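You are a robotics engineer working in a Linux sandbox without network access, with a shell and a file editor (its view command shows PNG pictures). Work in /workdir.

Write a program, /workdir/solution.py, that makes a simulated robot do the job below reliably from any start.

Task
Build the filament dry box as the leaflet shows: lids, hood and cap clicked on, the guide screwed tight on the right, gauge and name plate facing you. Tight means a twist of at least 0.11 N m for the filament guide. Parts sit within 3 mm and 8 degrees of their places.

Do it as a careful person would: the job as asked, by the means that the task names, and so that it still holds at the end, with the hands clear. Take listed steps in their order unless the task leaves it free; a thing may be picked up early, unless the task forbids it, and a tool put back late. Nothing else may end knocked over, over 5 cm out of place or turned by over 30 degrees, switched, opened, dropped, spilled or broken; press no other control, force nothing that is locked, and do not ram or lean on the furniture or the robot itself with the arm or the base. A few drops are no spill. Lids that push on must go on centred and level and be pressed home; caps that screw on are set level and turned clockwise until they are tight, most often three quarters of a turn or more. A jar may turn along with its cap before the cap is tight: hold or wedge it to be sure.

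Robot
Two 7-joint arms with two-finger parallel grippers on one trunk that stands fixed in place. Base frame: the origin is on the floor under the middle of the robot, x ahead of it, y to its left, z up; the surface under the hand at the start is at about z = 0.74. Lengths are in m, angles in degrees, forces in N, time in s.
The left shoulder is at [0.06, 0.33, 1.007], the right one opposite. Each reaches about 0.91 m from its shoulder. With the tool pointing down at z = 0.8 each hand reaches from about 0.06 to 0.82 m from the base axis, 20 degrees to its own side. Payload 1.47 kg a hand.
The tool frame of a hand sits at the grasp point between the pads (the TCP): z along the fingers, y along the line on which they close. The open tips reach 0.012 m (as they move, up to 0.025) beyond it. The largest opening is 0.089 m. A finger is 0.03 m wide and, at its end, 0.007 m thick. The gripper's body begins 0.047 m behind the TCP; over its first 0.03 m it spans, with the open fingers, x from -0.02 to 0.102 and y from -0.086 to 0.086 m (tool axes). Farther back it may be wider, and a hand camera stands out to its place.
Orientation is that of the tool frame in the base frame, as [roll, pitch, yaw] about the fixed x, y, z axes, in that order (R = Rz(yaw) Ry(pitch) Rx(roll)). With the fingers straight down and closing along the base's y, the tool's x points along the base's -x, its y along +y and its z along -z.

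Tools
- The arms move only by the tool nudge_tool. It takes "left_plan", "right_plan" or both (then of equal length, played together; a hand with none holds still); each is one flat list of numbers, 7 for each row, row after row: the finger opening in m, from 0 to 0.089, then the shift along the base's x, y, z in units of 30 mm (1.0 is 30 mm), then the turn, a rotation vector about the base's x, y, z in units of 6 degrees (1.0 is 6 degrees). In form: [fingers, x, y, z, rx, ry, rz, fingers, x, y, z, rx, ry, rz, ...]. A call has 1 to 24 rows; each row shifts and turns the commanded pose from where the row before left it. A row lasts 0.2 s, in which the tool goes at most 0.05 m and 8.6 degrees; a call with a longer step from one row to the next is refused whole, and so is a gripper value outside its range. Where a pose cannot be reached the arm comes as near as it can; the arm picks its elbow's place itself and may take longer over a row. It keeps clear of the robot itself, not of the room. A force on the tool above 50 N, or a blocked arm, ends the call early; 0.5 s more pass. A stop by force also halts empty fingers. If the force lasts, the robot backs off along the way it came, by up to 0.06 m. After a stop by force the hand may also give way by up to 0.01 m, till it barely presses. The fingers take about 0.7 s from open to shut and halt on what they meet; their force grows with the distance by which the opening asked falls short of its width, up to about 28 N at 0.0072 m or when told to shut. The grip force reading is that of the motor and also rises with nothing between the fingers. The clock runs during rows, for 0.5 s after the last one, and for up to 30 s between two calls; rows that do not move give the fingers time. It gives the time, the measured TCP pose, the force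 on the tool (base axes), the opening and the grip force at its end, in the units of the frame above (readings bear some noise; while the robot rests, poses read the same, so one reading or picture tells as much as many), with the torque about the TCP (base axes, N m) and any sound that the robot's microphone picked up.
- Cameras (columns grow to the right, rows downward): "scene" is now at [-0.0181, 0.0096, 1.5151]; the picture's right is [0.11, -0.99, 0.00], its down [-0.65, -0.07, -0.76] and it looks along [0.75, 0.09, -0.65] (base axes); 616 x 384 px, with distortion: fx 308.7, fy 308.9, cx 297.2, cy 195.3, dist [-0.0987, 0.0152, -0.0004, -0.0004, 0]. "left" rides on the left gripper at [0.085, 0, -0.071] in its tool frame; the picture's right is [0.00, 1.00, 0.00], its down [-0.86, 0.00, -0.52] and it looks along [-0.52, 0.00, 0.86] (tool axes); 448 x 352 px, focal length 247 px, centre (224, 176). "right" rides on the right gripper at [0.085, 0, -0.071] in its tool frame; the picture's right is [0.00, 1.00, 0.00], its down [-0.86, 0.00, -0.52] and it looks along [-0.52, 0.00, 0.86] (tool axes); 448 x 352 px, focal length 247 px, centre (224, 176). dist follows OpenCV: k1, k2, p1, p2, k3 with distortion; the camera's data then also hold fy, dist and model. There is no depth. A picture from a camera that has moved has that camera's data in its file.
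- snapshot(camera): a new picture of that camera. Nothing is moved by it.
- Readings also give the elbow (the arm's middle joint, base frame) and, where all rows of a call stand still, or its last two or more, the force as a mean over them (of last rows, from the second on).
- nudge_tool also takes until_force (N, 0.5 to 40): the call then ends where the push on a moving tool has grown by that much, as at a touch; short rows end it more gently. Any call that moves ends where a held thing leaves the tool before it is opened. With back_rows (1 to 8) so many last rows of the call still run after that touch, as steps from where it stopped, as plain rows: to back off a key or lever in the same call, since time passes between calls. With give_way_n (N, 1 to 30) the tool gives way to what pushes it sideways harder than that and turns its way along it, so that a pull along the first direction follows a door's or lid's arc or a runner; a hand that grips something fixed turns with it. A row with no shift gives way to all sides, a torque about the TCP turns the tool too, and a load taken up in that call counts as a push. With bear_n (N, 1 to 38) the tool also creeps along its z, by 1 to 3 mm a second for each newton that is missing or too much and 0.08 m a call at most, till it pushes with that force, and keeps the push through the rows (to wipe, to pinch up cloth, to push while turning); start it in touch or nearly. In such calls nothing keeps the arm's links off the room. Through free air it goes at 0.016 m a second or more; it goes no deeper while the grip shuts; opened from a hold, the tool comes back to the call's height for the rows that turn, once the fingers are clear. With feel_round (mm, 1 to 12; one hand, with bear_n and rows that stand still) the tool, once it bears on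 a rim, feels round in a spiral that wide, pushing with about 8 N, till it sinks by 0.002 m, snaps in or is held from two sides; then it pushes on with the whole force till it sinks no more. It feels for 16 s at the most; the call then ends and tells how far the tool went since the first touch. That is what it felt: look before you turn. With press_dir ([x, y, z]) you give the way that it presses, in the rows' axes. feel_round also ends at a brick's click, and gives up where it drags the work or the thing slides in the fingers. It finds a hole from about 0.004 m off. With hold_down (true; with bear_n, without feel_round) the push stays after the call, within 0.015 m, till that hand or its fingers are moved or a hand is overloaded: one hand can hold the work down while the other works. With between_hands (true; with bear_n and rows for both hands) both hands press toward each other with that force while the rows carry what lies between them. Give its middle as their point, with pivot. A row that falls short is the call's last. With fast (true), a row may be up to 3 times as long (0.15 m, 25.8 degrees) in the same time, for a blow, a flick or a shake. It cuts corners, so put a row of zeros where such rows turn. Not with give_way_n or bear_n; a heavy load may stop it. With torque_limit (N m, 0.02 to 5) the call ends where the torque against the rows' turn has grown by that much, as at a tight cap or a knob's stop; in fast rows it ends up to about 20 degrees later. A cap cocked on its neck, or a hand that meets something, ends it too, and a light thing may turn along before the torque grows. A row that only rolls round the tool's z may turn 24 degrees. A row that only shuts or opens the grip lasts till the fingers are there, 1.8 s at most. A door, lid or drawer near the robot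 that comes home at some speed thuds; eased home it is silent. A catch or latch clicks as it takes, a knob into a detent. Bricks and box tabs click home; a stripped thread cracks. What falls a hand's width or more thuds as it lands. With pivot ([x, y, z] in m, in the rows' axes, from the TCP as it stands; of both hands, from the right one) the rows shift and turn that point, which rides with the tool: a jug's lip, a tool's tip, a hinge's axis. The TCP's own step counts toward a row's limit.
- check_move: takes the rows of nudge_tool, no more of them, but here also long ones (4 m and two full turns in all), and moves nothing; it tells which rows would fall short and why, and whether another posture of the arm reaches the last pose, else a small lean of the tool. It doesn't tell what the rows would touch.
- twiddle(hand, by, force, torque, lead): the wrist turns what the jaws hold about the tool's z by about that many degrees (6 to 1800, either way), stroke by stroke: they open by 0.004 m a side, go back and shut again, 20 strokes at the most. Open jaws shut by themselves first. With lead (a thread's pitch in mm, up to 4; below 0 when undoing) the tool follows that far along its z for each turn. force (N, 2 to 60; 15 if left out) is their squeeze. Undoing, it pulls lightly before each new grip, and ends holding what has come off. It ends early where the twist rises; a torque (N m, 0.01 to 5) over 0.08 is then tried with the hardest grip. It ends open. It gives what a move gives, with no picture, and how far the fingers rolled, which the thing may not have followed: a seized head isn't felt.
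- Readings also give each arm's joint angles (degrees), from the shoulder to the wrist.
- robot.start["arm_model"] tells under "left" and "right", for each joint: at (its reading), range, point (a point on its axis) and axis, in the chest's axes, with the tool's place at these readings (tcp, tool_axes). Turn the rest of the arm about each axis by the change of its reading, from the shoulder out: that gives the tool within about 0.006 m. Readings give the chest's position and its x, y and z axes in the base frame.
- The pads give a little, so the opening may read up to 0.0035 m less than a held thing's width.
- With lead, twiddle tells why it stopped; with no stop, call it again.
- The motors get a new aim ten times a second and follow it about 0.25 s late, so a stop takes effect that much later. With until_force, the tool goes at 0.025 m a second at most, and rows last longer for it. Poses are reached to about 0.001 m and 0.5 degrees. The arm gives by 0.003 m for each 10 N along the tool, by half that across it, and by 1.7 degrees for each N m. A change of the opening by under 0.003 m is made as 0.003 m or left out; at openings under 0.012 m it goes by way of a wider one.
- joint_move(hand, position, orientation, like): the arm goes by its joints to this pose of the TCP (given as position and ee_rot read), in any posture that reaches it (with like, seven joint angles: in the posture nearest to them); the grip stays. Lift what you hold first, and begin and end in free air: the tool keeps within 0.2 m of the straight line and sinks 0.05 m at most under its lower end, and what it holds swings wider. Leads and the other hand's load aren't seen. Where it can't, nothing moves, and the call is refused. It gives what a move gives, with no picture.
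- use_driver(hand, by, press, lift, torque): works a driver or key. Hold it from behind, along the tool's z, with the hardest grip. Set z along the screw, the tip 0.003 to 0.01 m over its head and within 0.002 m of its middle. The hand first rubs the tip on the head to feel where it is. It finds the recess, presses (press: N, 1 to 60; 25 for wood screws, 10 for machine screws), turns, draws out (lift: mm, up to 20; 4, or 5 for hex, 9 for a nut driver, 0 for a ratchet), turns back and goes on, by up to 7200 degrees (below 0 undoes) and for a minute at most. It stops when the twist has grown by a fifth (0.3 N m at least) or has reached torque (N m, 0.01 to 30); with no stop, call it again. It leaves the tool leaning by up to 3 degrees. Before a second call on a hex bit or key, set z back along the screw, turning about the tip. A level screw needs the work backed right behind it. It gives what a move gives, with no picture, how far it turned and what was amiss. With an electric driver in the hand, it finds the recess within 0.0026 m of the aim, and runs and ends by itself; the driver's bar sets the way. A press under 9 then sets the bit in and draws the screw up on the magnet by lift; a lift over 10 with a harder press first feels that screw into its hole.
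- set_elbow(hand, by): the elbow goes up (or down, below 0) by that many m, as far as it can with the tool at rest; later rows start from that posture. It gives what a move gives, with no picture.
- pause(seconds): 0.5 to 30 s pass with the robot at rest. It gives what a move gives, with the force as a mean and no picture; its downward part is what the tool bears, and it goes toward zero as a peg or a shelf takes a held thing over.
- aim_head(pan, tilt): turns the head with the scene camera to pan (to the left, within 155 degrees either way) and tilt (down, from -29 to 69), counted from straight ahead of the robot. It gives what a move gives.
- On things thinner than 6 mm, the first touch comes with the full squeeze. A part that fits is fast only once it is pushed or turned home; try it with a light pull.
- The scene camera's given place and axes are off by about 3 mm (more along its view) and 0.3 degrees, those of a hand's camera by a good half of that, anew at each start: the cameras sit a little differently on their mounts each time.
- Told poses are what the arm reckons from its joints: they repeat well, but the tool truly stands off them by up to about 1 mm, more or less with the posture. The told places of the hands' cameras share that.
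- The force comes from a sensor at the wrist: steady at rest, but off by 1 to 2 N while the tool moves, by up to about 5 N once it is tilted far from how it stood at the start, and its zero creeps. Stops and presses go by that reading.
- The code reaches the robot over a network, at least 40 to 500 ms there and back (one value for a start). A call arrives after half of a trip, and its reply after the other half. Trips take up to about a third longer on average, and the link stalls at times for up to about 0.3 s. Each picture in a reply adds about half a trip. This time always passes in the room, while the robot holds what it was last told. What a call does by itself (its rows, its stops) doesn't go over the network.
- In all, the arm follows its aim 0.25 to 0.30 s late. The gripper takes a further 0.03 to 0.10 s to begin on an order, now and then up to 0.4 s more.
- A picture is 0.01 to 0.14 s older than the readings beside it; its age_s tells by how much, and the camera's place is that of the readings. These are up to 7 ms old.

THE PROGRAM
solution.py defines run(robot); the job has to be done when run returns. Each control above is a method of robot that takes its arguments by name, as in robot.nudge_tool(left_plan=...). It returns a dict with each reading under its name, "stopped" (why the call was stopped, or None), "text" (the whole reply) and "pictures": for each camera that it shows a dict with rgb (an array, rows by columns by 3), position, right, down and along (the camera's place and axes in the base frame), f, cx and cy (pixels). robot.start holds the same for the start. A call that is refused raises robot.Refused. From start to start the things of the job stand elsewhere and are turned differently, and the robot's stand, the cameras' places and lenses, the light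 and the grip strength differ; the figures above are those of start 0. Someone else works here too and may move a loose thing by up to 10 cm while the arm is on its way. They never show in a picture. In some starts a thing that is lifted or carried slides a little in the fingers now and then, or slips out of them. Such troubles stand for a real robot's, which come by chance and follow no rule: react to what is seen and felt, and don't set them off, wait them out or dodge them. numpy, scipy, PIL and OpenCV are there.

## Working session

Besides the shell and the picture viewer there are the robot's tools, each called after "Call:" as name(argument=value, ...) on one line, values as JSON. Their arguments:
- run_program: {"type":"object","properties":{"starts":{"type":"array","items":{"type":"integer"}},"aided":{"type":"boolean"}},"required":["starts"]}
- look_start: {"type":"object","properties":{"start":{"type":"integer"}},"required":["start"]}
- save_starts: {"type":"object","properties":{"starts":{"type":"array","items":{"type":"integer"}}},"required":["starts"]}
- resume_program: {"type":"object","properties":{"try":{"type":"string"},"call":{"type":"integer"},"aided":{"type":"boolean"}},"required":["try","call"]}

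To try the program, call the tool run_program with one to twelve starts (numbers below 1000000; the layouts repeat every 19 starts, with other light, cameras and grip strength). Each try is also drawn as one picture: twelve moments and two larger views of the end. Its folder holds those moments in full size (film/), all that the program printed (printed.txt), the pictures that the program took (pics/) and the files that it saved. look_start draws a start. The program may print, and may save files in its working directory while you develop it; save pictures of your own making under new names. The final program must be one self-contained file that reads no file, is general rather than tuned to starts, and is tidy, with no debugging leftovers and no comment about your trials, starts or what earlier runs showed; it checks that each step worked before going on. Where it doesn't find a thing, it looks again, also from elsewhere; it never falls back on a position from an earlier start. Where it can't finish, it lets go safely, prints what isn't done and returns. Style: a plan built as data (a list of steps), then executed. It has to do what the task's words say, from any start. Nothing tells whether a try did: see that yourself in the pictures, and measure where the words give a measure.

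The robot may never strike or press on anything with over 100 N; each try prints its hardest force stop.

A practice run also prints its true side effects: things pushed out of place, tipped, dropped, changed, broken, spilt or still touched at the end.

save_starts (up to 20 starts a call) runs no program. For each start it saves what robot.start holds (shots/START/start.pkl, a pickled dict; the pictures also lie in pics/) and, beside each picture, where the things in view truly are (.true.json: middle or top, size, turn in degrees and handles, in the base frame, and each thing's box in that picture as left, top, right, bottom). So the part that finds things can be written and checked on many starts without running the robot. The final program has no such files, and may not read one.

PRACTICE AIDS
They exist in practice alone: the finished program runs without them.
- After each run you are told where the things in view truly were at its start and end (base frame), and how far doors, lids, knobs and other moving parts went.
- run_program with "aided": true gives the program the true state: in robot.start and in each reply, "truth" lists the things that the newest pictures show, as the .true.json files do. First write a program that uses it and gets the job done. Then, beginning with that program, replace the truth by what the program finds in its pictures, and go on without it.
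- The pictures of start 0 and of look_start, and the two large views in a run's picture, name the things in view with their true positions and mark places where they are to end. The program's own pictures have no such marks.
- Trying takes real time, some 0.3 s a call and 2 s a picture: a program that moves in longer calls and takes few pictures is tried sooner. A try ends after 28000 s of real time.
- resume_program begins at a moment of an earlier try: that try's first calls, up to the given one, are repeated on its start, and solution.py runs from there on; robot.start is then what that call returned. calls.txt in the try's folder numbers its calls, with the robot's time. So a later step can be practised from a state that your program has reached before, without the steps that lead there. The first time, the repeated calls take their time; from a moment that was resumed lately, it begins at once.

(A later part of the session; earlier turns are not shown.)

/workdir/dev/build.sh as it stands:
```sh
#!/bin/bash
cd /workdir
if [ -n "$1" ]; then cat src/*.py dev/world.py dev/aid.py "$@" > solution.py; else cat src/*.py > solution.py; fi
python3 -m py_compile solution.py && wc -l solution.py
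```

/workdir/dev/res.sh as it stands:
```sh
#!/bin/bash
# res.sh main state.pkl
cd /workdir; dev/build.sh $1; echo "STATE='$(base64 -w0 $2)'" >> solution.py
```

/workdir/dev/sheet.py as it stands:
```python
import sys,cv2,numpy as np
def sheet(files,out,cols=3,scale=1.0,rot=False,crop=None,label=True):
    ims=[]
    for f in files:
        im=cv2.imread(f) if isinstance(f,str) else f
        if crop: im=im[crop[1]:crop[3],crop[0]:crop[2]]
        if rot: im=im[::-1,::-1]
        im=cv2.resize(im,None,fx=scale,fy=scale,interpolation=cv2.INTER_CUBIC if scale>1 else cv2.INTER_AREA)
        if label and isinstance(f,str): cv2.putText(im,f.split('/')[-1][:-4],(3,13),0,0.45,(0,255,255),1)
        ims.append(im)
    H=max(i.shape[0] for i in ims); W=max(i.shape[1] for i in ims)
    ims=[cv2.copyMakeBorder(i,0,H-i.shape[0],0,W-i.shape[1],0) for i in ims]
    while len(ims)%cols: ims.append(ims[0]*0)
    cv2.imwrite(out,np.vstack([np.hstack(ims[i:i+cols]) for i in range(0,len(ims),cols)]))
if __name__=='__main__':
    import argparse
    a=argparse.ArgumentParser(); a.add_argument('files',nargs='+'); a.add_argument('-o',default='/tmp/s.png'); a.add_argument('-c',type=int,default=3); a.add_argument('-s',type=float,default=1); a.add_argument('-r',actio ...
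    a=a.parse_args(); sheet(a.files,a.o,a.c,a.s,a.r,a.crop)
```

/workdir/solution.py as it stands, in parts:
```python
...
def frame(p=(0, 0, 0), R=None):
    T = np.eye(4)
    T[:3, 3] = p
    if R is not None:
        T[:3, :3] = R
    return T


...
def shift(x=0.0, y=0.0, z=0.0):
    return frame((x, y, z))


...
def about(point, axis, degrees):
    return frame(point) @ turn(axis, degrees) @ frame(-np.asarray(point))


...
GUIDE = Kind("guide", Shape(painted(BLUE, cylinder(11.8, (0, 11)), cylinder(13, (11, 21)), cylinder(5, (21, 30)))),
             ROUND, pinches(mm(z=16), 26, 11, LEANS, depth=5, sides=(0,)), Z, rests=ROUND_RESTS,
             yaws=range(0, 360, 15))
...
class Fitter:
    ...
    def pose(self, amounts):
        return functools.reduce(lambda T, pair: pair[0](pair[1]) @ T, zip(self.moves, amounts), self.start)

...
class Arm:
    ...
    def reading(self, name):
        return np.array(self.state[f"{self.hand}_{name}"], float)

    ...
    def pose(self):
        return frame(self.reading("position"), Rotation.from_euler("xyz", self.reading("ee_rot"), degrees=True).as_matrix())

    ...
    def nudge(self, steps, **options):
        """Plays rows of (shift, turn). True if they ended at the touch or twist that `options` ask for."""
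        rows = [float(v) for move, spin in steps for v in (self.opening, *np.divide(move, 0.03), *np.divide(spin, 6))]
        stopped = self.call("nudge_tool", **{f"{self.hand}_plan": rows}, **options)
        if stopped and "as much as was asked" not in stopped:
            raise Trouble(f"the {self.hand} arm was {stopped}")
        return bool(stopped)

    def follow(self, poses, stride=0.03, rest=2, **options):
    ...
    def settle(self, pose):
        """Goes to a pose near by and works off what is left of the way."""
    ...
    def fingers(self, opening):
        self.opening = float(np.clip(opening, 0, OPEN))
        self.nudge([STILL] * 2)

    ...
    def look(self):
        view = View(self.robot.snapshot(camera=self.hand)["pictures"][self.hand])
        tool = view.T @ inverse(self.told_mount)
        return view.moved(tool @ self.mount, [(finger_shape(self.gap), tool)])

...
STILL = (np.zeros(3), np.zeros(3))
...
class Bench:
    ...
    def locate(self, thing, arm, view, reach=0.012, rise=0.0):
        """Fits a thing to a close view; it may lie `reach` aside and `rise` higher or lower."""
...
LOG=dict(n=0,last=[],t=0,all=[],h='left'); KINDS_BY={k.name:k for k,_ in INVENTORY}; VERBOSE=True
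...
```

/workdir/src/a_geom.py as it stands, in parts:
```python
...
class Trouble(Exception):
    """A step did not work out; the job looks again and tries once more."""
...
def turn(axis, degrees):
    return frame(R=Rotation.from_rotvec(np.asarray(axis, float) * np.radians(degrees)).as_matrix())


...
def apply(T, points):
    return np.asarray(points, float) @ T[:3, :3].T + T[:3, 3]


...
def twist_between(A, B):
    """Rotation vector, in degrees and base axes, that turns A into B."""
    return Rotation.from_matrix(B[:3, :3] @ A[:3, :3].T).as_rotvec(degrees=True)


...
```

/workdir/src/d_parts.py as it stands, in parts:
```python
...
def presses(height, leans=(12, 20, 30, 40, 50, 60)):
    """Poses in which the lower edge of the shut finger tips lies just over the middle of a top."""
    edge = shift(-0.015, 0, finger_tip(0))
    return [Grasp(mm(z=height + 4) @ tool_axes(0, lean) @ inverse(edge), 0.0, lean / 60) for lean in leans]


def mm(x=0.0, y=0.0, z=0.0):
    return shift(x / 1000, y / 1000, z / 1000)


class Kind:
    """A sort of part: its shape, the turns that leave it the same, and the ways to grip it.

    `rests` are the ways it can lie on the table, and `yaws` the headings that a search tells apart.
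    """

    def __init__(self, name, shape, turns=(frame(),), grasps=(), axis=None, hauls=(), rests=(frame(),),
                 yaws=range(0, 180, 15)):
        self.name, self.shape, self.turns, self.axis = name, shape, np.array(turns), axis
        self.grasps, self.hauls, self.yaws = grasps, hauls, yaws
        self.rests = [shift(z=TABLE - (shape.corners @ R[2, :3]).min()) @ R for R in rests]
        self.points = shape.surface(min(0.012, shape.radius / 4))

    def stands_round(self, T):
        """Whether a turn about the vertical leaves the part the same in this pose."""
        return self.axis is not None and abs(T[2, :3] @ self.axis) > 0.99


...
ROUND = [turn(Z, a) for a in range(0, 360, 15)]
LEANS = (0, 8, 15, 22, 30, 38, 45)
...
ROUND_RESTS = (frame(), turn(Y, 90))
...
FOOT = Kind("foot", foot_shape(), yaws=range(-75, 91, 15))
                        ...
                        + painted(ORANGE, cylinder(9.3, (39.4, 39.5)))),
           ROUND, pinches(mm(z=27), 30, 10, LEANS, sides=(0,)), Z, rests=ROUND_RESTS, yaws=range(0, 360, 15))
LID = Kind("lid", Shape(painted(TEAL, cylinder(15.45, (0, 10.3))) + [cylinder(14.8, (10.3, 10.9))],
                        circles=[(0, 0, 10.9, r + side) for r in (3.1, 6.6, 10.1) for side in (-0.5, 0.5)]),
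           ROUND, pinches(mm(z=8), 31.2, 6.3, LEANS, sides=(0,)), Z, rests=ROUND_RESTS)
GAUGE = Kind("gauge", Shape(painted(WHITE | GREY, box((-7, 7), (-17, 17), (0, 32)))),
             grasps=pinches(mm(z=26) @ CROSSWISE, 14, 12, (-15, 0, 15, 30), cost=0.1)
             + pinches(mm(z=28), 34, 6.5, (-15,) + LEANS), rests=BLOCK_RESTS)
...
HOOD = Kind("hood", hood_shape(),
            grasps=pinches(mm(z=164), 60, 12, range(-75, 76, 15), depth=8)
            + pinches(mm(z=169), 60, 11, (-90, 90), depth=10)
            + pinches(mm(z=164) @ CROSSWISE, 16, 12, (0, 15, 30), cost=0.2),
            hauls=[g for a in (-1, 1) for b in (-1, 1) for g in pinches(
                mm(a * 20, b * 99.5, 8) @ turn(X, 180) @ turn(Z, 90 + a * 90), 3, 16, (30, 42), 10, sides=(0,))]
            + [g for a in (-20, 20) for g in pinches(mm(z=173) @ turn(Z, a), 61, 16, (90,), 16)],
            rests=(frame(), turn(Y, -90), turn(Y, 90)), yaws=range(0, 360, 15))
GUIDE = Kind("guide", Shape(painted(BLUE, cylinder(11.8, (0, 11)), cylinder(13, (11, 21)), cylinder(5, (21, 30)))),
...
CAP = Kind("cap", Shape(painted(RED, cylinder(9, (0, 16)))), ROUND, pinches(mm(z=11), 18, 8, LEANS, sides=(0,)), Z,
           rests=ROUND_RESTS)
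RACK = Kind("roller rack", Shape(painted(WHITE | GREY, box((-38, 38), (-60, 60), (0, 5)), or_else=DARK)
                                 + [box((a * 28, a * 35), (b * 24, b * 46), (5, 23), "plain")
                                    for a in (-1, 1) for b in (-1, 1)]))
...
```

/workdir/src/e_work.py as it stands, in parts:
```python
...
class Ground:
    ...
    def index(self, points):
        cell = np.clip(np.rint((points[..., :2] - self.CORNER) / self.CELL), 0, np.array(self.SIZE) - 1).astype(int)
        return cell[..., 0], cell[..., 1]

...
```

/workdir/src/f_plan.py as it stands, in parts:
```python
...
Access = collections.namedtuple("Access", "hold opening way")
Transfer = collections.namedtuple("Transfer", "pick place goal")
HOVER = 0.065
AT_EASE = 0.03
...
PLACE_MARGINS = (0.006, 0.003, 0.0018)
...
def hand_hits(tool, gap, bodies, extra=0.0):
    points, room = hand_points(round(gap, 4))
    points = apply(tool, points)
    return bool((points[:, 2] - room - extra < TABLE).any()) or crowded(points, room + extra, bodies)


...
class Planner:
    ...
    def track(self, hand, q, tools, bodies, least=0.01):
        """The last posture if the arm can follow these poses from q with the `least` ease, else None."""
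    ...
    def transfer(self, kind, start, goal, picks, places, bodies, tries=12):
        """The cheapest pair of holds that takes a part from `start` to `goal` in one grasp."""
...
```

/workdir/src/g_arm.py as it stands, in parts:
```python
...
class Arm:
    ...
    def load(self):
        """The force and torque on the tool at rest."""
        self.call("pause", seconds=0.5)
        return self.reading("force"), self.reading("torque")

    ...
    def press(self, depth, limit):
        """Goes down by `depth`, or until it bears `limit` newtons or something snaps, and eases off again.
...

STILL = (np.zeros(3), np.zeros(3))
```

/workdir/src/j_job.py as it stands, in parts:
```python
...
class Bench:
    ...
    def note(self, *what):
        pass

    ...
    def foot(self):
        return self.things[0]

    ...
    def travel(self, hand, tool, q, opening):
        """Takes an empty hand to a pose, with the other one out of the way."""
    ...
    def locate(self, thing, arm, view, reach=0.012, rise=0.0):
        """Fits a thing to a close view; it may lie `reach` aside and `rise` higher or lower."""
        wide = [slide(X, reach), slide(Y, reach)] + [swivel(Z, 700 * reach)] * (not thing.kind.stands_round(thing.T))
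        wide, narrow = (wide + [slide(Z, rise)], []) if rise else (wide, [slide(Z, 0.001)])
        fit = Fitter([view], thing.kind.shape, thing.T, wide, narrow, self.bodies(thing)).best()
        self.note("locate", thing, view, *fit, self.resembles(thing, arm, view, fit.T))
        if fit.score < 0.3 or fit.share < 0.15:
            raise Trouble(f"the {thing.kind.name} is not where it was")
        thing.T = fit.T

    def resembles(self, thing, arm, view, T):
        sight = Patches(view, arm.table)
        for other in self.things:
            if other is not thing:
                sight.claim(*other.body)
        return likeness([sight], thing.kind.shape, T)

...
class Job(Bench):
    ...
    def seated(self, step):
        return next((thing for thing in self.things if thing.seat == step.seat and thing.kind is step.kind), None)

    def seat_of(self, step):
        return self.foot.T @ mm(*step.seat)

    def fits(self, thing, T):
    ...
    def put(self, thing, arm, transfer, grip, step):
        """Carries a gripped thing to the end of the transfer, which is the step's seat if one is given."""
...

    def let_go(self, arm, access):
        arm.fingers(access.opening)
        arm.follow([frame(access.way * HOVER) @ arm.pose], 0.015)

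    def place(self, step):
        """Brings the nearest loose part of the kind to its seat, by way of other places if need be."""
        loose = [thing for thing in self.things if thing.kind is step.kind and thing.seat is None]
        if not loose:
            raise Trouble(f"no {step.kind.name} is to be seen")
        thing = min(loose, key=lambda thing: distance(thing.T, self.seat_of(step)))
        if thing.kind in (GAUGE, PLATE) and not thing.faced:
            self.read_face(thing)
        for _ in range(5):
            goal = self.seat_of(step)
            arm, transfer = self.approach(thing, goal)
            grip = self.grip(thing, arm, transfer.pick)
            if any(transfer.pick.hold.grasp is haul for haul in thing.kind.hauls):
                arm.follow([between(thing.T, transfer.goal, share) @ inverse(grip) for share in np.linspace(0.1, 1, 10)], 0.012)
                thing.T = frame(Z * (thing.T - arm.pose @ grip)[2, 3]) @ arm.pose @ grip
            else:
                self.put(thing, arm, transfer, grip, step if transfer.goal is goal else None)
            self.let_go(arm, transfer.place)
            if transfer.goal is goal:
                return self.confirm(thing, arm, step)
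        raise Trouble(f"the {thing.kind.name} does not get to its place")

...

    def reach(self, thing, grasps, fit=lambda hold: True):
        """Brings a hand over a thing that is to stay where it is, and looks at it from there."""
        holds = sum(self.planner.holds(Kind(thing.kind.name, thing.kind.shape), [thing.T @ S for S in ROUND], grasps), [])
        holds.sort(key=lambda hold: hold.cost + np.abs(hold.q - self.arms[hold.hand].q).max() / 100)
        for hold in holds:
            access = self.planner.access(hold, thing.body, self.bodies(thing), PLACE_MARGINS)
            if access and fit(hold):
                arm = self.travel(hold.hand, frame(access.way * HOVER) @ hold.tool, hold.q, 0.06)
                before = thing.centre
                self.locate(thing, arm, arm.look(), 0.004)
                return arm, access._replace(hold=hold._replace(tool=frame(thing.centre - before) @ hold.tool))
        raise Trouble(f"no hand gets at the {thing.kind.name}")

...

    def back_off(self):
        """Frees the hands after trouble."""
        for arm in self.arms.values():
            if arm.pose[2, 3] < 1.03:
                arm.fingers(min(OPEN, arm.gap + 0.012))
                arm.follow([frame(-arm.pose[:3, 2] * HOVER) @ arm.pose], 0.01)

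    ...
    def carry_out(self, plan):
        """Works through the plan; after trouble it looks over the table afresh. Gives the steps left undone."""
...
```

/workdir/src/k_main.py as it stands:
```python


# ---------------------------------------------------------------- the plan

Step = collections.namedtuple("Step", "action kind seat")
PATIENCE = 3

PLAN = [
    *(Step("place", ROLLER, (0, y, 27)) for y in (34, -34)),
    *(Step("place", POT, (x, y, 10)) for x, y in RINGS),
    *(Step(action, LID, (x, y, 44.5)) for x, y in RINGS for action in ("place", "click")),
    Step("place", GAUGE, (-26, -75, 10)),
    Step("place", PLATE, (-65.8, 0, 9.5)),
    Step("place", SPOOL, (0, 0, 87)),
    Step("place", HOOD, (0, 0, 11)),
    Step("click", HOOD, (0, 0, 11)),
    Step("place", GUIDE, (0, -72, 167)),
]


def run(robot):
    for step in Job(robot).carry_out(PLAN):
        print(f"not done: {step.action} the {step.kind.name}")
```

```bash
cd /workdir; sed -n '/^turn 350/,/^turn 530/p' runs/019_start0/log.txt | cut -c1-175 | sed 's/nudge l//'
```

```text
turn 350 tq 0.058 F [-3.2 -2.9  0.5] ang [ -0.2  -0.1 -30.2]
   #478  t818 p [661.  -66.6 940.5] F [-1.2, -5.5, 0.5] M [-0.09, -0.08, 0.03] g 0.0256 28.0   q [ 20  40  14  72   7  51 -44]
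turn 360 tq 0.074 F [-1.2 -5.5  0.5] ang [ -0.2  -0.1 -39.9]
   #479  t819 p [661.  -66.8 940.5] F [-0.4, -0.1, 0.5] M [0.05, -0.04, 0.03] g 0.0376 0.0   q [ 20  40  14  72   7  51 -44]
   #480  t824 p [658.2 -68.9 940. ] F [-0.3, 0.1, 0.7] M [-0.01, 0.01, -0.03] g 0.0376 0.1   q [ 48  42 -16  68  -6  56  50]
 #481 locate guide moved [ 0.9 -0.  -0.2] [0. 0. 0.] s0.62/0.98 L0.66 err [2.1 0.7 1.7] tilt 0
[([0.662, -0.001, 0.836], -89.0), ([0.663, -0.073, 0.92], -92.0)]
   #482  t825 p [657.9 -74.  941.3] F [-0.2, -0.2, 0.5] M [0.04, 0.02, -0.01] g 0.0376 0.1   q [ 49  43 -17  67  -7  56  51]
   #483 pause l t826 p [657.9 -74.  941.2] F [-0.4, -0.2, 0.5] M [0.04, -0.02, -0.01] g 0.0376 0.0   q [ 49  43 -17  67  -7  56  51]
   #484  t827 p [657.9 -73.8 941.2] F [-0.7, 0.5, 0.6] M [0.05, 0.02, 0.0] g 0.0256 28.3   q [ 49  43 -17  67  -7  56  51]
   #485  t829 p [657.4 -72.7 941.3] F [-0.2, -0.1, 2.8] M [0.04, 0.01, 0.0] g 0.0256 27.4   q [ 47  40 -14  73  -7  51  40]
turn 370 tq 0.010 F [-0.2 -0.1  2.8] ang [ 0.2 -0.1 30. ]
   #486  t831 p [657.7 -71.7 941.2] F [0.0, 0.3, 3.0] M [0.07, 0.01, -0.01] g 0.0256 27.9   q [ 43  38 -10  76  -6  47  29]
turn 380 tq -0.003 F [0.  0.3 3. ] ang [ 0.1  0.1 20. ]
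   #487  t832 p [657.9 -70.8 941.1] F [1.1, -1.3, 4.3] M [0.1, 0.01, 0.03] g 0.0256 28.5   q [39 36 -6 79 -4 44 17]
turn 390 tq 0.047 F [ 1.1 -1.3  4.3] ang [-0.1 -0.1  9.9]
   #488  t834 p [658.2 -69.7 941.1] F [2.5, -3.0, 2.9] M [0.12, -0.2, 0.03] g 0.0256 28.1   q [35 35 -1 80 -2 42  5]
turn 400 tq 0.053 F [ 2.5 -3.   2.9] ang [-0.1 -0.1 -0.2]
   #489  t835 p [658.6 -69.  940.8] F [3.3, -4.1, 2.1] M [-0.06, -0.26, 0.03] g 0.0256 27.8   q [30 35  4 80  1 42 -8]
turn 410 tq 0.055 F [ 3.3 -4.1  2.1] ang [-0.1 -0.1 -9.9]
   #490  t837 p [659.2 -68.2 941. ] F [2.6, -5.0, 2.8] M [-0.02, -0.25, 0.01] g 0.0256 28.0   q [ 26  36   8  78   3  44 -20]
turn 420 tq 0.038 F [ 2.6 -5.   2.8] ang [  0.1  -0.1 -20.1]
   #491  t839 p [659.8 -67.7 940.9] F [1.9, -6.5, 3.3] M [-0.07, -0.27, 0.04] g 0.0256 27.7   q [ 22  38  12  76   4  47 -32]
turn 430 tq 0.075 F [ 1.9 -6.5  3.3] ang [ -0.1  -0.1 -30.3]
   #492  t840 p [660.6 -67.1 940.8] F [-0.1, -8.5, 3.5] M [-0.05, -0.34, 0.03] g 0.0256 27.7   q [ 19  40  16  72   6  51 -43]
turn 440 tq 0.078 F [-0.1 -8.5  3.5] ang [ -0.4  -0.1 -39.8]
   #493  t842 p [660.5 -67.1 940.7] F [-0.3, 0.0, 0.6] M [0.05, -0.01, 0.01] g 0.0376 0.0   q [ 19  40  16  72   5  51 -43]
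   #494  t846 p [660.7 -66.6 938.4] F [0.1, -1.2, 0.5] M [-0.02, 0.02, -0.02] g 0.0376 0.7   q [ 47  42 -15  68  -7  56  50]
 #495 locate guide moved [-1.   0.3 -0.1] [0. 0. 0.] s0.58/0.89 L0.65 err [ 2.1 -0.   1.6] tilt 0
[([0.661, 0.0, 0.836], -89.0), ([0.662, -0.072, 0.92], -92.0)]
   #496  t848 p [656.6 -73.  940.3] F [-0.5, 0.3, 0.5] M [-0.04, -0.03, -0.05] g 0.0376 0.0   q [ 48  42 -15  68  -8  56  52]
   #497  t849 p [656.7 -74.4 940.5] F [-0.2, 0.0, 0.5] M [0.01, 0.01, -0.03] g 0.0376 0.0   q [ 48  43 -15  67  -8  56  51]
   #498 pause l t850 p [656.7 -74.4 940.5] F [-0.6, 0.2, 0.5] M [-0.02, -0.05, -0.04] g 0.0376 0.0   q [ 48  43 -15  67  -8  56  51]
   #499  t851 p [656.7 -74.  940.6] F [-0.9, 1.4, 0.9] M [0.02, 0.03, -0.01] g 0.0256 27.6   q [ 48  43 -15  67  -8  56  51]
   #500  t853 p [656.6 -72.7 940.3] F [0.4, 0.0, 0.5] M [0.23, 0.0, -0.04] g 0.0256 28.0   q [ 46  39 -12  73  -8  50  42]
turn 450 tq 0.003 F [0.4 0.  0.5] ang [ 0.  -0.3 30.1]
   #501  t854 p [656.  -71.6 940.3] F [1.9, -2.5, 0.3] M [0.05, -0.03, 0.0] g 0.0256 27.9   q [42 37 -8 77 -7 46 30]
turn 460 tq 0.062 F [ 1.9 -2.5  0.3] ang [ 0.1 -0.1 19.7]
   #502  t856 p [656.2 -70.7 940.2] F [0.5, -3.0, 0.7] M [0.04, -0.06, 0.02] g 0.0256 28.1   q [38 36 -4 79 -5 44 18]
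turn 470 tq 0.086 F [ 0.5 -3.   0.7] ang [ 0.   0.1 10.1]
   #503  t858 p [656.2 -69.7 940.3] F [-0.7, -3.4, -0.3] M [0.08, -0.09, 0.02] g 0.0256 28.1   q [34 35  0 80 -3 42  5]
turn 480 tq 0.092 F [-0.7 -3.4 -0.3] ang [ 0.1  0.1 -0.2]
   #504  t860 p [656.9 -68.6 940.6] F [-0.9, -4.2, -0.5] M [0.09, -0.11, 0.02] g 0.0256 28.1   q [30 35  5 80  0 42 -7]
turn 490 tq 0.096 F [-0.9 -4.2 -0.5] ang [-0.1  0.1 -9.8]
   #505  t861 p [658.6 -67.1 941.5] F [-1.7, -5.1, -0.1] M [0.05, -0.12, 0.02] g 0.0256 27.5   q [ 25  36  10  79   2  44 -20]
turn 500 tq 0.100 F [-1.7 -5.1 -0.1] ang [ -0.3  -0.  -20.2]
   #506  t863 p [659.9 -66.5 941.3] F [-0.9, -6.3, 0.6] M [-0.08, -0.12, 0.01] g 0.0256 27.6   q [ 21  38  14  76   4  47 -32]
turn 510 tq 0.085 F [-0.9 -6.3  0.6] ang [ -0.2  -0.1 -30. ]
   #507  t864 p [660.9 -65.7 941.7] F [-1.6, -6.4, 0.5] M [-0.1, -0.15, 0.03] g 0.0256 28.0   q [ 18  40  17  72   4  51 -43]
turn 520 tq 0.104 F [-1.6 -6.4  0.5] ang [ -0.2  -0.1 -40. ]
   #508  t866 p [660.5 -67.5 940.1] F [-0.6, 0.3, 0.6] M [0.0, -0.06, 0.04] g 0.0376 0.0   q [ 18  40  17  72   4  51 -43]
   #509  t871 p [659.2 -67.3 942.4] F [-1.6, -3.7, 0.8] M [-0.03, 0.02, -0.05] g 0.038 1.2   q [ 47  42 -14  68  -8  56  51]
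 #510 locate guide moved [ 1.2 -0.7 -0.1] [0. 0. 0.] s0.59/0.89 L0.65 err [2.4 0.2 1.5] tilt 0
[([0.662, -0.001, 0.836], -89.0), ([0.663, -0.073, 0.92], -91.0)]
   #511  t872 p [658.1 -72.7 940.3] F [-0.4, 0.0, 0.6] M [0.02, 0.0, -0.02] g 0.0376 0.1   q [ 47  42 -14  67  -9  56  52]
   #512  t873 p [658.4 -74.5 940.2] F [-0.5, 0.1, 0.6] M [0.01, -0.01, -0.01] g 0.0376 0.0   q [ 47  43 -14  67  -9  56  52]
   #513 pause l t874 p [658.4 -74.5 940.3] F [-0.4, -0.2, 0.5] M [0.04, 0.0, 0.0] g 0.0376 0.1   q [ 47  43 -14  67  -9  56  52]
   #514  t876 p [658.4 -74.  940.3] F [-1.2, 1.2, 0.8] M [0.06, -0.01, 0.01] g 0.0256 28.4   q [ 47  43 -14  67  -9  56  52]
   #515  t877 p [658.  -73.2 940.3] F [1.3, 2.4, 0.6] M [0.0, 0.0, 0.02] g 0.0256 28.4   q [ 45  40 -11  73  -9  51  42]
turn 530 tq 0.002 F [1.3 2.4 0.6] ang [ 0.1 -0.2 30. ]
```

```bash
cd /workdir; python3 dev/sheet.py runs/019_start0/{417,425,439,467,481,495,510,525,553,638}_locate_guid.jpg -o /tmp/s.png -c 5 -s 0.8; ls runs/019_start0/pics | head -5; grep -h -A8 -i 'guide' shots/0/pics/000_right.true.json | head -30 | tr -d '\n ' | cut -c1-400
```

```text
468_left.json
468_left.png
476_left.json
476_left.png
490_left.json
{"time_s":0.0,"things":[{"name":"spoolroller","centre":[0.478,0.131,0.763],"size":[0.028,0.028,0.068],"yaw":-95.0,"tilt":90,"foot_top_z":[0.746,0.779],"box":[381,98,419,145]},{"name":"spoolroller","centre":[0.473,0.061,0.763],"size":[0.028,0.028,0.068],"yaw":-95.0,"tilt":90,"foot_top_z":[0.746,0.779],"box":[336,94,369,142]},{"name":"silicagelpot","centre":[0.621,0.263,0.76],"size":[0.03,0.03,0.04]
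```

View /tmp/s.png

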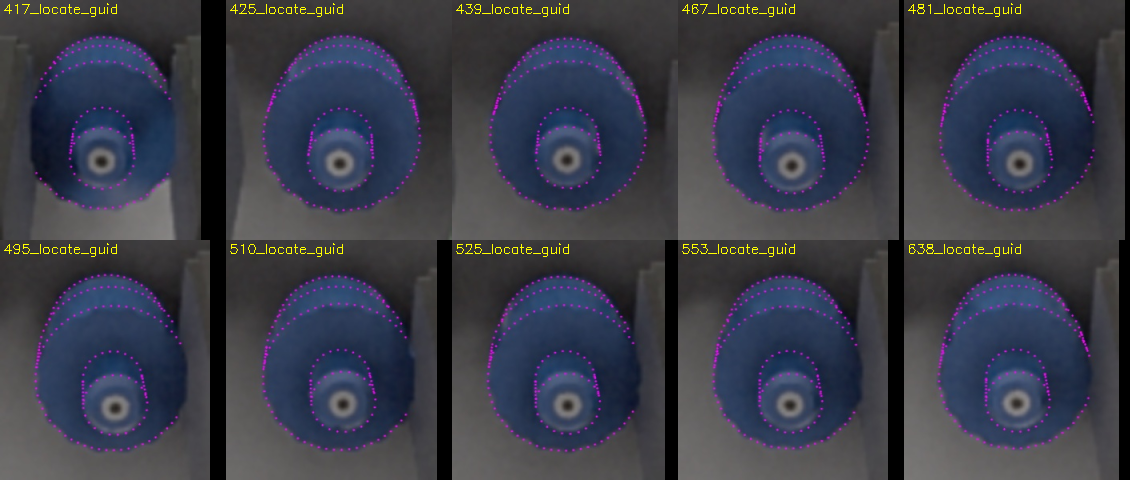

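```bash
cd /workdir; cat > dev/m_screw.py <<'E'
def main(job):
    arm=job.arms['left']; arm.opening=.014
    g=[t for t in job.things if t.kind is GUIDE][0]; g.T=shift(.672,-.069,.9035)
    job.locate(g,arm,arm.look(),.003); c=g.centre
    def tq():
        F,M=arm.reading('force'),arm.reading('torque'); return M[2]+np.cross(arm.pose[:3,3]-c,F)[2]
    def tr(): arm.look(); print([(t['centre'],t['yaw']) for t in LOG['last'] if 'guide' in t['name'] or 'hood' in t['name']])
    def rot(a,n,extra=0*Z):
        P=[about(c,Z,a*k/n)@arm.pose for k in range(n+1)]
        arm.nudge([(B[:3,3]-A[:3,3]+extra/n,Z*a/n) for A,B in zip(P,P[1:])]+[STILL]*4)
    total=0; F0=np.array([-.4,0,.7]); zero=-.02; high=0
    for stroke in range(4):
        start=arm.pose
        for k in range(16):
            rot(-5,2,0.00012*(arm.reading('force')-F0)); total+=5
            print(f'turn {total} tq {tq()-zero:.3f} F',arm.reading('force'))
            if tq()-zero>0.15: tr(); high+=1
            if high>9: break
        if high>9: break
        arm.fingers(.05); rot(80,16); job.locate(g,arm,arm.look(),.003); tr(); start=frame((g.centre-c)*[1,1,0])@start; c=g.centre
        arm.settle(start); arm.fingers(.014)
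    arm.fingers(.05); arm.follow([shift(z=.05)@arm.pose]); tr()
E
dev/res.sh dev/m_screw.py runs/017_start0/state_395.pkl; echo "STATE_N=641" >> solution.py
```

```text
1733 solution.py
```

Call:
resume_program(try="019_start0", call=641, aided=true)

```text
start 0: the program ran to its end; ended at 1239 s after 99 calls; force stops 0; side effects: none; picture: runs/020_start0/film.png
truly, at the start (base frame, m): spool roller middle [0.478, 0.131, 0.763], turned -95.0 degrees; spool roller middle [0.473, 0.061, 0.763], turned -95.0 degrees; silica gel pot middle [0.621, 0.263, 0.76], turned 141.0 degrees; silica gel pot middle [0.621, 0.355, 0.76], turned 167.0 degrees; silica gel pot middle [0.776, -0.012, 0.76], turned 50.0 degrees; humidity gauge middle [0.479, -0.017, 0.756], turned 158.0 degrees; name plate middle [0.471, -0.158, 0.752], turned 4.0 degrees; sample spool middle [0.73, 0.197, 0.806], turned -74.0 degrees; gel pot lid middle [0.514, 0.253, 0.745], turned -49.0 degrees; gel pot lid middle [0.514, 0.312, 0.745], turned -88.0 degrees; gel pot lid middle [0.484, 0.386, 0.745], turned -168.0 degrees; clear hood middle [0.72, -0.271, 0.789], turned 43.0 degrees; filament guide middle [0.47, -0.269, 0.755], turned -162.0 degrees; dust cap middle [0.521, -0.264, 0.748], turned -90.0 degrees; roller holder middle [0.476, 0.097, 0.751], turned -95.0 degrees; dry box foot middle [0.65, 0.0, 0.756], turned -90.0 degrees
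truly, at the end (base frame, m): spool roller middle [0.667, -0.031, 0.767], turned -86.0 degrees; spool roller middle [0.662, 0.038, 0.767], turned -86.0 degrees; silica gel pot middle [0.692, -0.072, 0.77], turned 117.0 degrees; silica gel pot middle [0.637, 0.078, 0.77], turned 142.0 degrees; humidity gauge middle [0.644, -0.073, 0.766], turned 94.0 degrees; name plate middle [0.599, -0.002, 0.762], turned -86.0 degrees; sample spool middle [0.664, 0.003, 0.827], turned -86.0 degrees; gel pot lid middle [0.681, 0.082, 0.79], turned -77.0 degrees; gel pot lid middle [0.692, -0.072, 0.79], turned -128.0 degrees; gel pot lid middle [0.637, 0.078, 0.79], turned 167.0 degrees; clear hood middle [0.664, 0.003, 0.836], turned -86.0 degrees; filament guide middle [0.67, -0.069, 0.917], turned -144.0 degrees; dust cap middle [0.521, -0.264, 0.748], turned -90.0 degrees; dry box foot middle [0.655, 0.002, 0.756], turned -86.0 degrees; roller holder middle [0.476, 0.096, 0.751], turned -95.0 degrees; spool holder middle [0.73, 0.197, 0.753], turned -74.0 degrees
```

```bash
cd /workdir; grep -v '^   #' runs/020_start0/log.txt | cut -c1-220 | sed 's/\[ */[/;s/  */ /g' | awk '/^turn/{printf "%s:%s(%s %s %s) ",$2,$4,$6,$7,$8;next}{print $0}' | cut -c1-700 | grep -v '^$'; grep HEARD runs/020_start0/log.txt | cut -c1-200
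```

```text
 #642 locate guide moved [-0.2 0.3 0. ] [0. 0. 0.] s0.59/0.80 L0.65 err [1.8 0.3 0.5] tilt 0
5:0.017([-0.4 0.4 1.1]) 10:-0.011([-0.2 0.1 1.1]) 15:0.019([-0.6 0.1 0.9]) 20:0.031([-0.3 -0.1 1.) 25:0.031([-0.6 0. 1.2]) 30:0.040([-0.6 0.1 1.) 35:0.060([1.4 -1.9 0.9]) 40:0.042([-0.7 0. 1.1]) 45:0.044([0.3 -2.3 0.7]) 50:0.033([-1. 0. -1.5]) 55:0.023([-0.1 -2.2 0.9]) 60:0.054([-0.1 -2.5 1.) 65:0.022([-1. 0.6 1.) 70:0.048([0.4 -2.3 1.1]) 75:0.056([-1. -0.1 1.1]) 80:0.088([0.2 -2.3 1.1])  #661 locate guide moved [-0.1 -0. 0.1] [0. 0. 0.] s0.60/1.00 L0.67 err [1.7 0.3 0.6] tilt 0
[([0.665, 0.003, 0.836], -86.0), ([0.67, -0.069, 0.918], 68.0)]
85:0.020([-0.4 -0.1 1.1]) 90:0.011([-0.4 -0.1 1.) 95:0.000([-0.4 0. 1.2]) 100:0.010([-0.6 0.1 1.1]) 105:0.025([1. -2.3 1.) 110:0.016([0.8 -2.5 1.1]) 115:-0.008([-1.1 0. 1.1]) 120:0.056([-1.3 -0.4 -1.8]) 125:0.037([-0.4 -2.7 1.3]) 130:0.034([-1.5 0.1 1.) 135:0.045([0.1 -2.7 1.1]) 140:0.035([-1.2 -0.1 0.9]) 145:0.043([-1.4 0.5 1.) 150:0.060([0.2 -2.4 0.8]) 155:0.055([-1. -0.1 0.9]) 160:0.045([0.7 -2.2 1.)  #683 locate guide moved [0.2 0. 0. ] [0. 0. 0.] s0.60/1.00 L0.67 err [1.9 0.4 0.7] tilt 0
[([0.665, 0.003, 0.836], -86.0), ([0.67, -0.069, 0.918], -12.0)]
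165:-0.002([-0.5 0.2 1.1]) 170:0.022([-0.7 -0.3 1.) 175:0.024([1.2 -2.1 0.9]) 180:-0.008([-0.7 -0.2 1.1]) 185:0.035([0.9 -2.4 1.1]) 190:0.034([-0.3 -0.5 1.1]) 195:0.043([1.1 -2.3 1.) 200:0.037([-3.2 -0.1 1.8]) 205:0.046([0.5 -2.9 0.9]) 210:0.036([-0.7 -0.7 1.2]) 215:0.045([0.5 -3. 1.) 220:0.046([-1.1 -0.5 1.1]) 225:0.072([0.3 -2.7 1.) 230:0.037([-0.9 -0.6 0.9]) 235:0.067([0.8 -2.6 1.) 240:0.055([-2.9 -0.5 1.1])  #705 locate guide moved [0.1 -0. -0. ] [0. 0. 0.] s0.63/1.00 L0.67 err [2. 0.3 1.7] tilt 0
[([0.665, 0.003, 0.836], -86.0), ([0.67, -0.069, 0.917], -91.0)]
245:-0.033([-0.1 0.4 1.2]) 250:0.021([-0.4 -0.2 1.) 255:-0.008([-0.1 -0.3 1.) 260:0.047([0.9 -2.7 1.) 265:0.047([1. -2.8 0.7]) 270:0.085([-0.4 -0.7 0.9]) 275:0.082([-0.6 -0.2 0.9]) 280:0.148([-1.9 -2.3 1.2]) 285:0.176([-0.7 -0.8 1.1]) [([0.664, 0.003, 0.836], -86.0), ([0.67, -0.069, 0.917], -136.0)]
290:0.122([0.7 -2.5 0.7]) 295:0.398([-0.8 -1. 1.) [([0.664, 0.003, 0.836], -86.0), ([0.67, -0.069, 0.917], -144.0)]
300:0.457([-0.2 -1.2 1.2]) [([0.664, 0.003, 0.836], -86.0), ([0.67, -0.069, 0.917], -144.0)]
305:0.467([-1.2 -2.5 1.1]) [([0.664, 0.003, 0.836], -86.0), ([0.67, -0.069, 0.917], -144.0)]
310:0.359([-1.6 -0.5 0.9]) [([0.664, 0.003, 0.836], -86.0), ([0.67, -0.069, 0.917], -144.0)]
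315:0.318([-1.1 -0.7 1.1]) [([0.664, 0.003, 0.836], -86.0), ([0.67, -0.069, 0.917], -144.0)]
320:0.407([-1.2 -0.6 0.9]) [([0.664, 0.003, 0.836], -86.0), ([0.67, -0.069, 0.917], -144.0)]
 #734 locate guide moved [-0.2 0.1 -0.1] [0. 0. 0.] s0.62/1.00 L0.67 err [1.7 0.4 1.5] tilt 0
[([0.664, 0.003, 0.836], -86.0), ([0.67, -0.069, 0.917], -144.0)]
[([0.664, 0.003, 0.836], -86.0), ([0.67, -0.069, 0.917], -144.0)]
```

```bash
cd /workdir; python3 - <<'E'
p='src/j_job.py'; s=open(p).read()

s=s.replace('''        self.note("locate", thing, view, *fit, self.resembles(thing, arm, view, fit.T))
        if fit.score < 0.3 or fit.share < 0.15:
''','''        self.note("locate", thing, view, *fit, self.resembles(thing, arm, view, fit.T))
        if fit.score < 0.35 or fit.share < 0.1 or (thing.kind is not FOOT and self.resembles(thing, arm, view, fit.T) < 0.12):
''')

s=s.replace('''        return self.foot.T @ mm(*step.seat)
''','''        """Where a part comes to rest in its seat, before it is made fast."""
        return self.foot.T @ mm(*step.seat) @ mm(z=step.kind.proud)
''')

s=s.replace('''            else:
                self.put(thing, arm, transfer, grip, step if transfer.goal is goal else None)
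            self.let_go(arm, transfer.place)
''','''            else:
                self.deliver(thing, arm, transfer, grip, step if transfer.goal is goal else None)
            self.let_go(arm, transfer.place)
''')
s=s.replace('''    def let_go(self, arm, access):''','''    def deliver(self, thing, arm, transfer, grip, step):
        """Puts a thing down as planned or, failing that, back where it was."""
        back = Transfer(transfer.place, transfer.pick, thing.T)
        try:
            self.put(thing, arm, transfer, grip, step)
        except Trouble:
            if arm.holds(transfer.pick.hold.grasp.width):
                self.put(thing, arm, back, grip, None)
                self.let_go(arm, back.place)
            raise

    def let_go(self, arm, access):''')

old=s[s.index("    def reach(self"):s.index("    def back_off(self")]
new='''    def reach(self, thing, grasps, price=lambda hold: 0.0):
        """Brings a hand over a thing that is to stay where it is, and looks at it from there."""
        holds = sum(self.planner.holds(Kind(thing.kind.name, thing.kind.shape), [thing.T @ S for S in ROUND], grasps), [])
        holds.sort(key=lambda hold: hold.cost + np.abs(hold.q - self.arms[hold.hand].q).max() / 100)
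        found = (self.planner.access(hold, thing.body, self.bodies(thing), PLACE_MARGINS) for hold in holds)
        found = list(itertools.islice(filter(None, found), 12))
        if not found:
            raise Trouble(f"no hand gets at the {thing.kind.name}")
        hold, opening, way = min(found, key=lambda access: price(access.hold))
        arm = self.travel(hold.hand, frame(way * HOVER) @ hold.tool, hold.q, 0.06)
        before = thing.centre
        self.locate(thing, arm, arm.look(), 0.004)
        return arm, Access(hold._replace(tool=frame(thing.centre - before) @ hold.tool), opening, way)

    def made_fast(self, thing):
        thing.T, thing.fast = mm(z=-thing.kind.proud) @ thing.T, True

    def click(self, step):
        """Presses a part home with the shut finger tips."""
        thing = self.seated(step)
        arm, (hold, _, way) = self.reach(thing, presses(thing.kind.shape.high[2] * 1000))
        arm.fingers(0.0)
        arm.follow([frame(way * HOVER) @ hold.tool, frame(way * 0.004) @ hold.tool], 0.012)
        arm.settle(hold.tool)
        snaps = arm.snaps
        arm.press(0.016, 45)
        self.note("pressed", thing, (arm.pose[:3, 3] - hold.tool[:3, 3]) * 1000, arm.snaps - snaps)
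        arm.follow([frame(way * HOVER) @ arm.pose], 0.02)
        if arm.snaps == snaps:
            raise Trouble(f"the {thing.kind.name} did not click")
        self.made_fast(thing)

    def sweep(self, thing, hold):
        """The angles, from counter-clockwise to clockwise, to which an open hand can swing round a thing."""
        angles, bodies = [0], self.bodies(thing)
        for sense in (1, -1):
            q = hold.q
            for angle in sense * np.arange(8, 49, 8):
                tool = about(thing.centre, Z, angle) @ hold.tool
                q = self.planner.track(hold.hand, q, [tool], bodies, AT_EASE)
                if q is None or hand_hits(tool, hold.grasp.width + 0.02, bodies):
                    break
                angles.append(angle)
        return max(angles), min(angles)

    def screw(self, step):
        """Turns a part clockwise, stroke by stroke, until it is tight."""
        thing = self.seated(step)
        arm, access = self.reach(thing, thing.kind.grasps, lambda hold: hold.cost - np.ptp(self.sweep(thing, hold)) / 30)
        hold, width = access.hold, access.hold.grasp.width
        first, last = self.sweep(thing, hold)
        offset = frame(-thing.centre) @ hold.tool
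        arm.opening = width + 0.02
        arm.follow([frame(access.way * HOVER) @ hold.tool, hold.tool], 0.008)
        for _ in range(1800 // max(first - last, 30)):
            arm.swing(thing.centre, first - twist_between(offset, arm.pose)[2])
            self.locate(thing, arm, arm.look(), 0.003)
            arm.settle(frame(thing.centre) @ turn(Z, first) @ offset)
            tight = arm.tighten(thing.centre, first - last, width)
            arm.fingers(width + 0.02)
            if tight:
                arm.follow([shift(z=0.04) @ arm.pose], 0.015)
                return self.made_fast(thing)
        raise Trouble(f"the {thing.kind.name} does not get tight")

'''
s=s.replace(old,new)
open(p,'w').write(s)

p='src/g_arm.py'; s=open(p).read()
s=s.replace('''

STILL = (np.zeros(3), np.zeros(3))''','''
    def swing(self, centre, angle, aside=(0, 0, 0)):
        """Turns the hand about the vertical through `centre`."""
        count = int(abs(angle) / 5) + 1
        points = [apply(about(centre, Z, a), self.pose[:3, 3]) for a in np.linspace(0, angle, count + 1)]
        self.nudge([(move + np.divide(aside, count), Z * angle / count) for move in np.diff(points, axis=0)] + [STILL] * 3)

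    def twist(self, centre):
        """The torque on the tool about the vertical through `centre`."""
        return (self.reading("torque") + np.cross(self.pose[:3, 3] - centre, self.reading("force")))[2]

    def tighten(self, centre, angle, width):
        """Grips a screw-on part and turns it clockwise by up to `angle`, yielding sideways. True if it is tight."""
        free_force, free_twist = self.load()[0], self.twist(centre)
        self.fingers(width - 0.012)
        if not self.holds(width):
            raise Trouble("the grip for screwing failed")
        twists = [0.0] * 4
        while angle > 0 and twists[-1] < 2.7 * TIGHT and np.mean(twists[-4:]) < 2 * TIGHT:
            step = min(angle, 9.0 if max(twists[-2:]) < TIGHT else 2.5)
            self.swing(centre, -step, 0.00012 * (self.reading("force") - free_force))
            twists.append(self.twist(centre) - free_twist)
            angle -= step
        print('  twists', np.round(np.array(twists[4:]) * 100).astype(int))
        return twists[-1] >= 2.7 * TIGHT or np.mean(twists[-4:]) >= 2 * TIGHT


STILL = (np.zeros(3), np.zeros(3))
TIGHT = 0.11''')
open(p,'w').write(s)

p='src/d_parts.py'; s=open(p).read()
s=s.replace('''    `rests` are the ways it can lie on the table, and `yaws` the headings that a search tells apart.
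''','''    `rests` are the ways it can lie on the table, and `yaws` the headings that a search tells apart.
    It stands `proud` of its seat by so many millimetres until it is clicked or screwed home.
''').replace('''                 yaws=range(0, 180, 15)):
''','''                 yaws=range(0, 180, 15), proud=0.0):
''').replace("self.grasps, self.hauls, self.yaws = grasps, hauls, yaws","self.grasps, self.hauls, self.yaws, self.proud = grasps, hauls, yaws, proud")
s=s.replace("31.2, 6.3, LEANS, sides=(0,)), Z, rests=ROUND_RESTS)","31.2, 6.3, LEANS, sides=(0,)), Z, rests=ROUND_RESTS, proud=1.2)")
s=s.replace("turn(Y, 90)), yaws=range(0, 360, 15))","turn(Y, 90)), yaws=range(0, 360, 15), proud=1.2)")
s=s.replace('''             yaws=range(0, 360, 15))
CAP''','''             yaws=range(0, 360, 15), proud=4.8)
CAP''')
s=s.replace('''           rests=ROUND_RESTS)

RACK''','''           rests=ROUND_RESTS, proud=1.2)

RACK''')
open(p,'w').write(s)

p='src/k_main.py'; s=open(p).read()
s=s.replace("(x, y, 44.5)","(x, y, 43.3)").replace("PATIENCE = 3","PATIENCE = 8")
s=s.replace('''    Step("place", HOOD, (0, 0, 11)),
    Step("click", HOOD, (0, 0, 11)),
    Step("place", GUIDE, (0, -72, 167)),
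''','''    *(Step(action, HOOD, (0, 0, 10)) for action in ("place", "click")),
    *(Step(action, GUIDE, (0, -71.8, 162.3)) for action in ("place", "screw")),
    *(Step(action, CAP, (0, -71.8, 183.3)) for action in ("place", "click")),
''')
open(p,'w').write(s)
E
grep -n "proud" src/d_parts.py | cut -c1-140
cat > dev/m_end.py <<'E'
def main(job):
    for t in job.things:
        if t.kind is LID: t.seat=t.seat[:2]+(43.3,)
        if t.kind is HOOD: t.seat=(0,0,10)
    globals().__setitem__('PATIENCE',1)
    left=job.carry_out(PLAN); print('LEFT',[(s.action,s.kind.name) for s in left])
E
dev/res.sh dev/m_end.py runs/017_start0/state_395.pkl; grep -A12 '#129 \|#14[0-9] \|#150' runs/015_start1/log.txt | grep -v '^   #' | head -20 | cut -c1-170
```

```text
36:    It stands `proud` of its seat by so many millimetres until it is clicked or screwed home.
40:                 yaws=range(0, 180, 15), proud=0.0):
42:        self.grasps, self.hauls, self.yaws, self.proud = grasps, hauls, yaws, proud
99:           ROUND, pinches(mm(z=8), 31.2, 6.3, LEANS, sides=(0,)), Z, rests=ROUND_RESTS, proud=1.2)
119:            rests=(frame(), turn(Y, -90), turn(Y, 90)), yaws=range(0, 360, 15), proud=1.2)
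122:             yaws=range(0, 360, 15), proud=4.8)
124:           rests=ROUND_RESTS, proud=1.2)
1793 solution.py
== place pot 129 232.7 cpu 29
 #129 plan pot l5 lean 38 open 0.054/0.042 q [  8  44  -5 104   0  -5   6] to [700. 150. 740.]
 #134 locate pot moved [  2.1 -11.1   0. ] [0. 0. 0.] s0.05/1.00 L0.00 err [-86.2   6.1  -0.2] tilt 0
the pot is not where it was; looking again
 #163 found spool m0.59 [765.9 135.6 806. ] tilt 0 err [-2.1  1.6  0. ] tilt 90 yaw -0.3
 #163 found hood m0.54 [ 855.7 -373.3  826. ] tilt 0 err [-1.3 -0.3  0. ] tilt 0 yaw 0.1
 #163 found roller rack m0.69 [667.8 -39.4 751.5] tilt 0 err [-3.2  0.6  0.5] tilt 0 yaw 0.2
 #163 found pot m0.55 [615.7 256.3 759.8] tilt 0 err [-1.3  1.3 -0.2] tilt 0
 #163 found pot m0.53 [858.7 271.9 759.8] tilt 0 err [-1.3  1.9 -0.2] tilt 0
```

Call:
resume_program(try="017_start0", call=395, aided=true)

```text
start 0: the program ran to its end; ended at 1098 s after 248 calls; force stops 0; side effects: none; picture: runs/021_start0/film.png
truly, at the start (base frame, m): spool roller middle [0.478, 0.131, 0.763], turned -95.0 degrees; spool roller middle [0.473, 0.061, 0.763], turned -95.0 degrees; silica gel pot middle [0.621, 0.263, 0.76], turned 141.0 degrees; silica gel pot middle [0.621, 0.355, 0.76], turned 167.0 degrees; silica gel pot middle [0.776, -0.012, 0.76], turned 50.0 degrees; humidity gauge middle [0.479, -0.017, 0.756], turned 158.0 degrees; name plate middle [0.471, -0.158, 0.752], turned 4.0 degrees; sample spool middle [0.73, 0.197, 0.806], turned -74.0 degrees; gel pot lid middle [0.514, 0.253, 0.745], turned -49.0 degrees; gel pot lid middle [0.514, 0.312, 0.745], turned -88.0 degrees; gel pot lid middle [0.484, 0.386, 0.745], turned -168.0 degrees; clear hood middle [0.72, -0.271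, 0.789], turned 43.0 degrees; filament guide middle [0.47, -0.269, 0.755], turned -162.0 degrees; dust cap middle [0.521, -0.264, 0.748], turned -90.0 degrees; roller holder middle [0.476, 0.097, 0.751], turned -95.0 degrees; dry box foot middle [0.65, 0.0, 0.756], turned -90.0 degrees
truly, at the end (base frame, m): sample spool middle [0.656, -0.002, 0.827], turned -92.0 degrees; clear hood middle [0.657, -0.002, 0.836], turned -92.0 degrees; filament guide middle [0.654, -0.074, 0.917], turned -134.0 degrees; dust cap middle [0.479, -0.314, 0.748], turned -93.0 degrees; roller holder middle [0.476, 0.096, 0.751], turned -95.0 degrees
```

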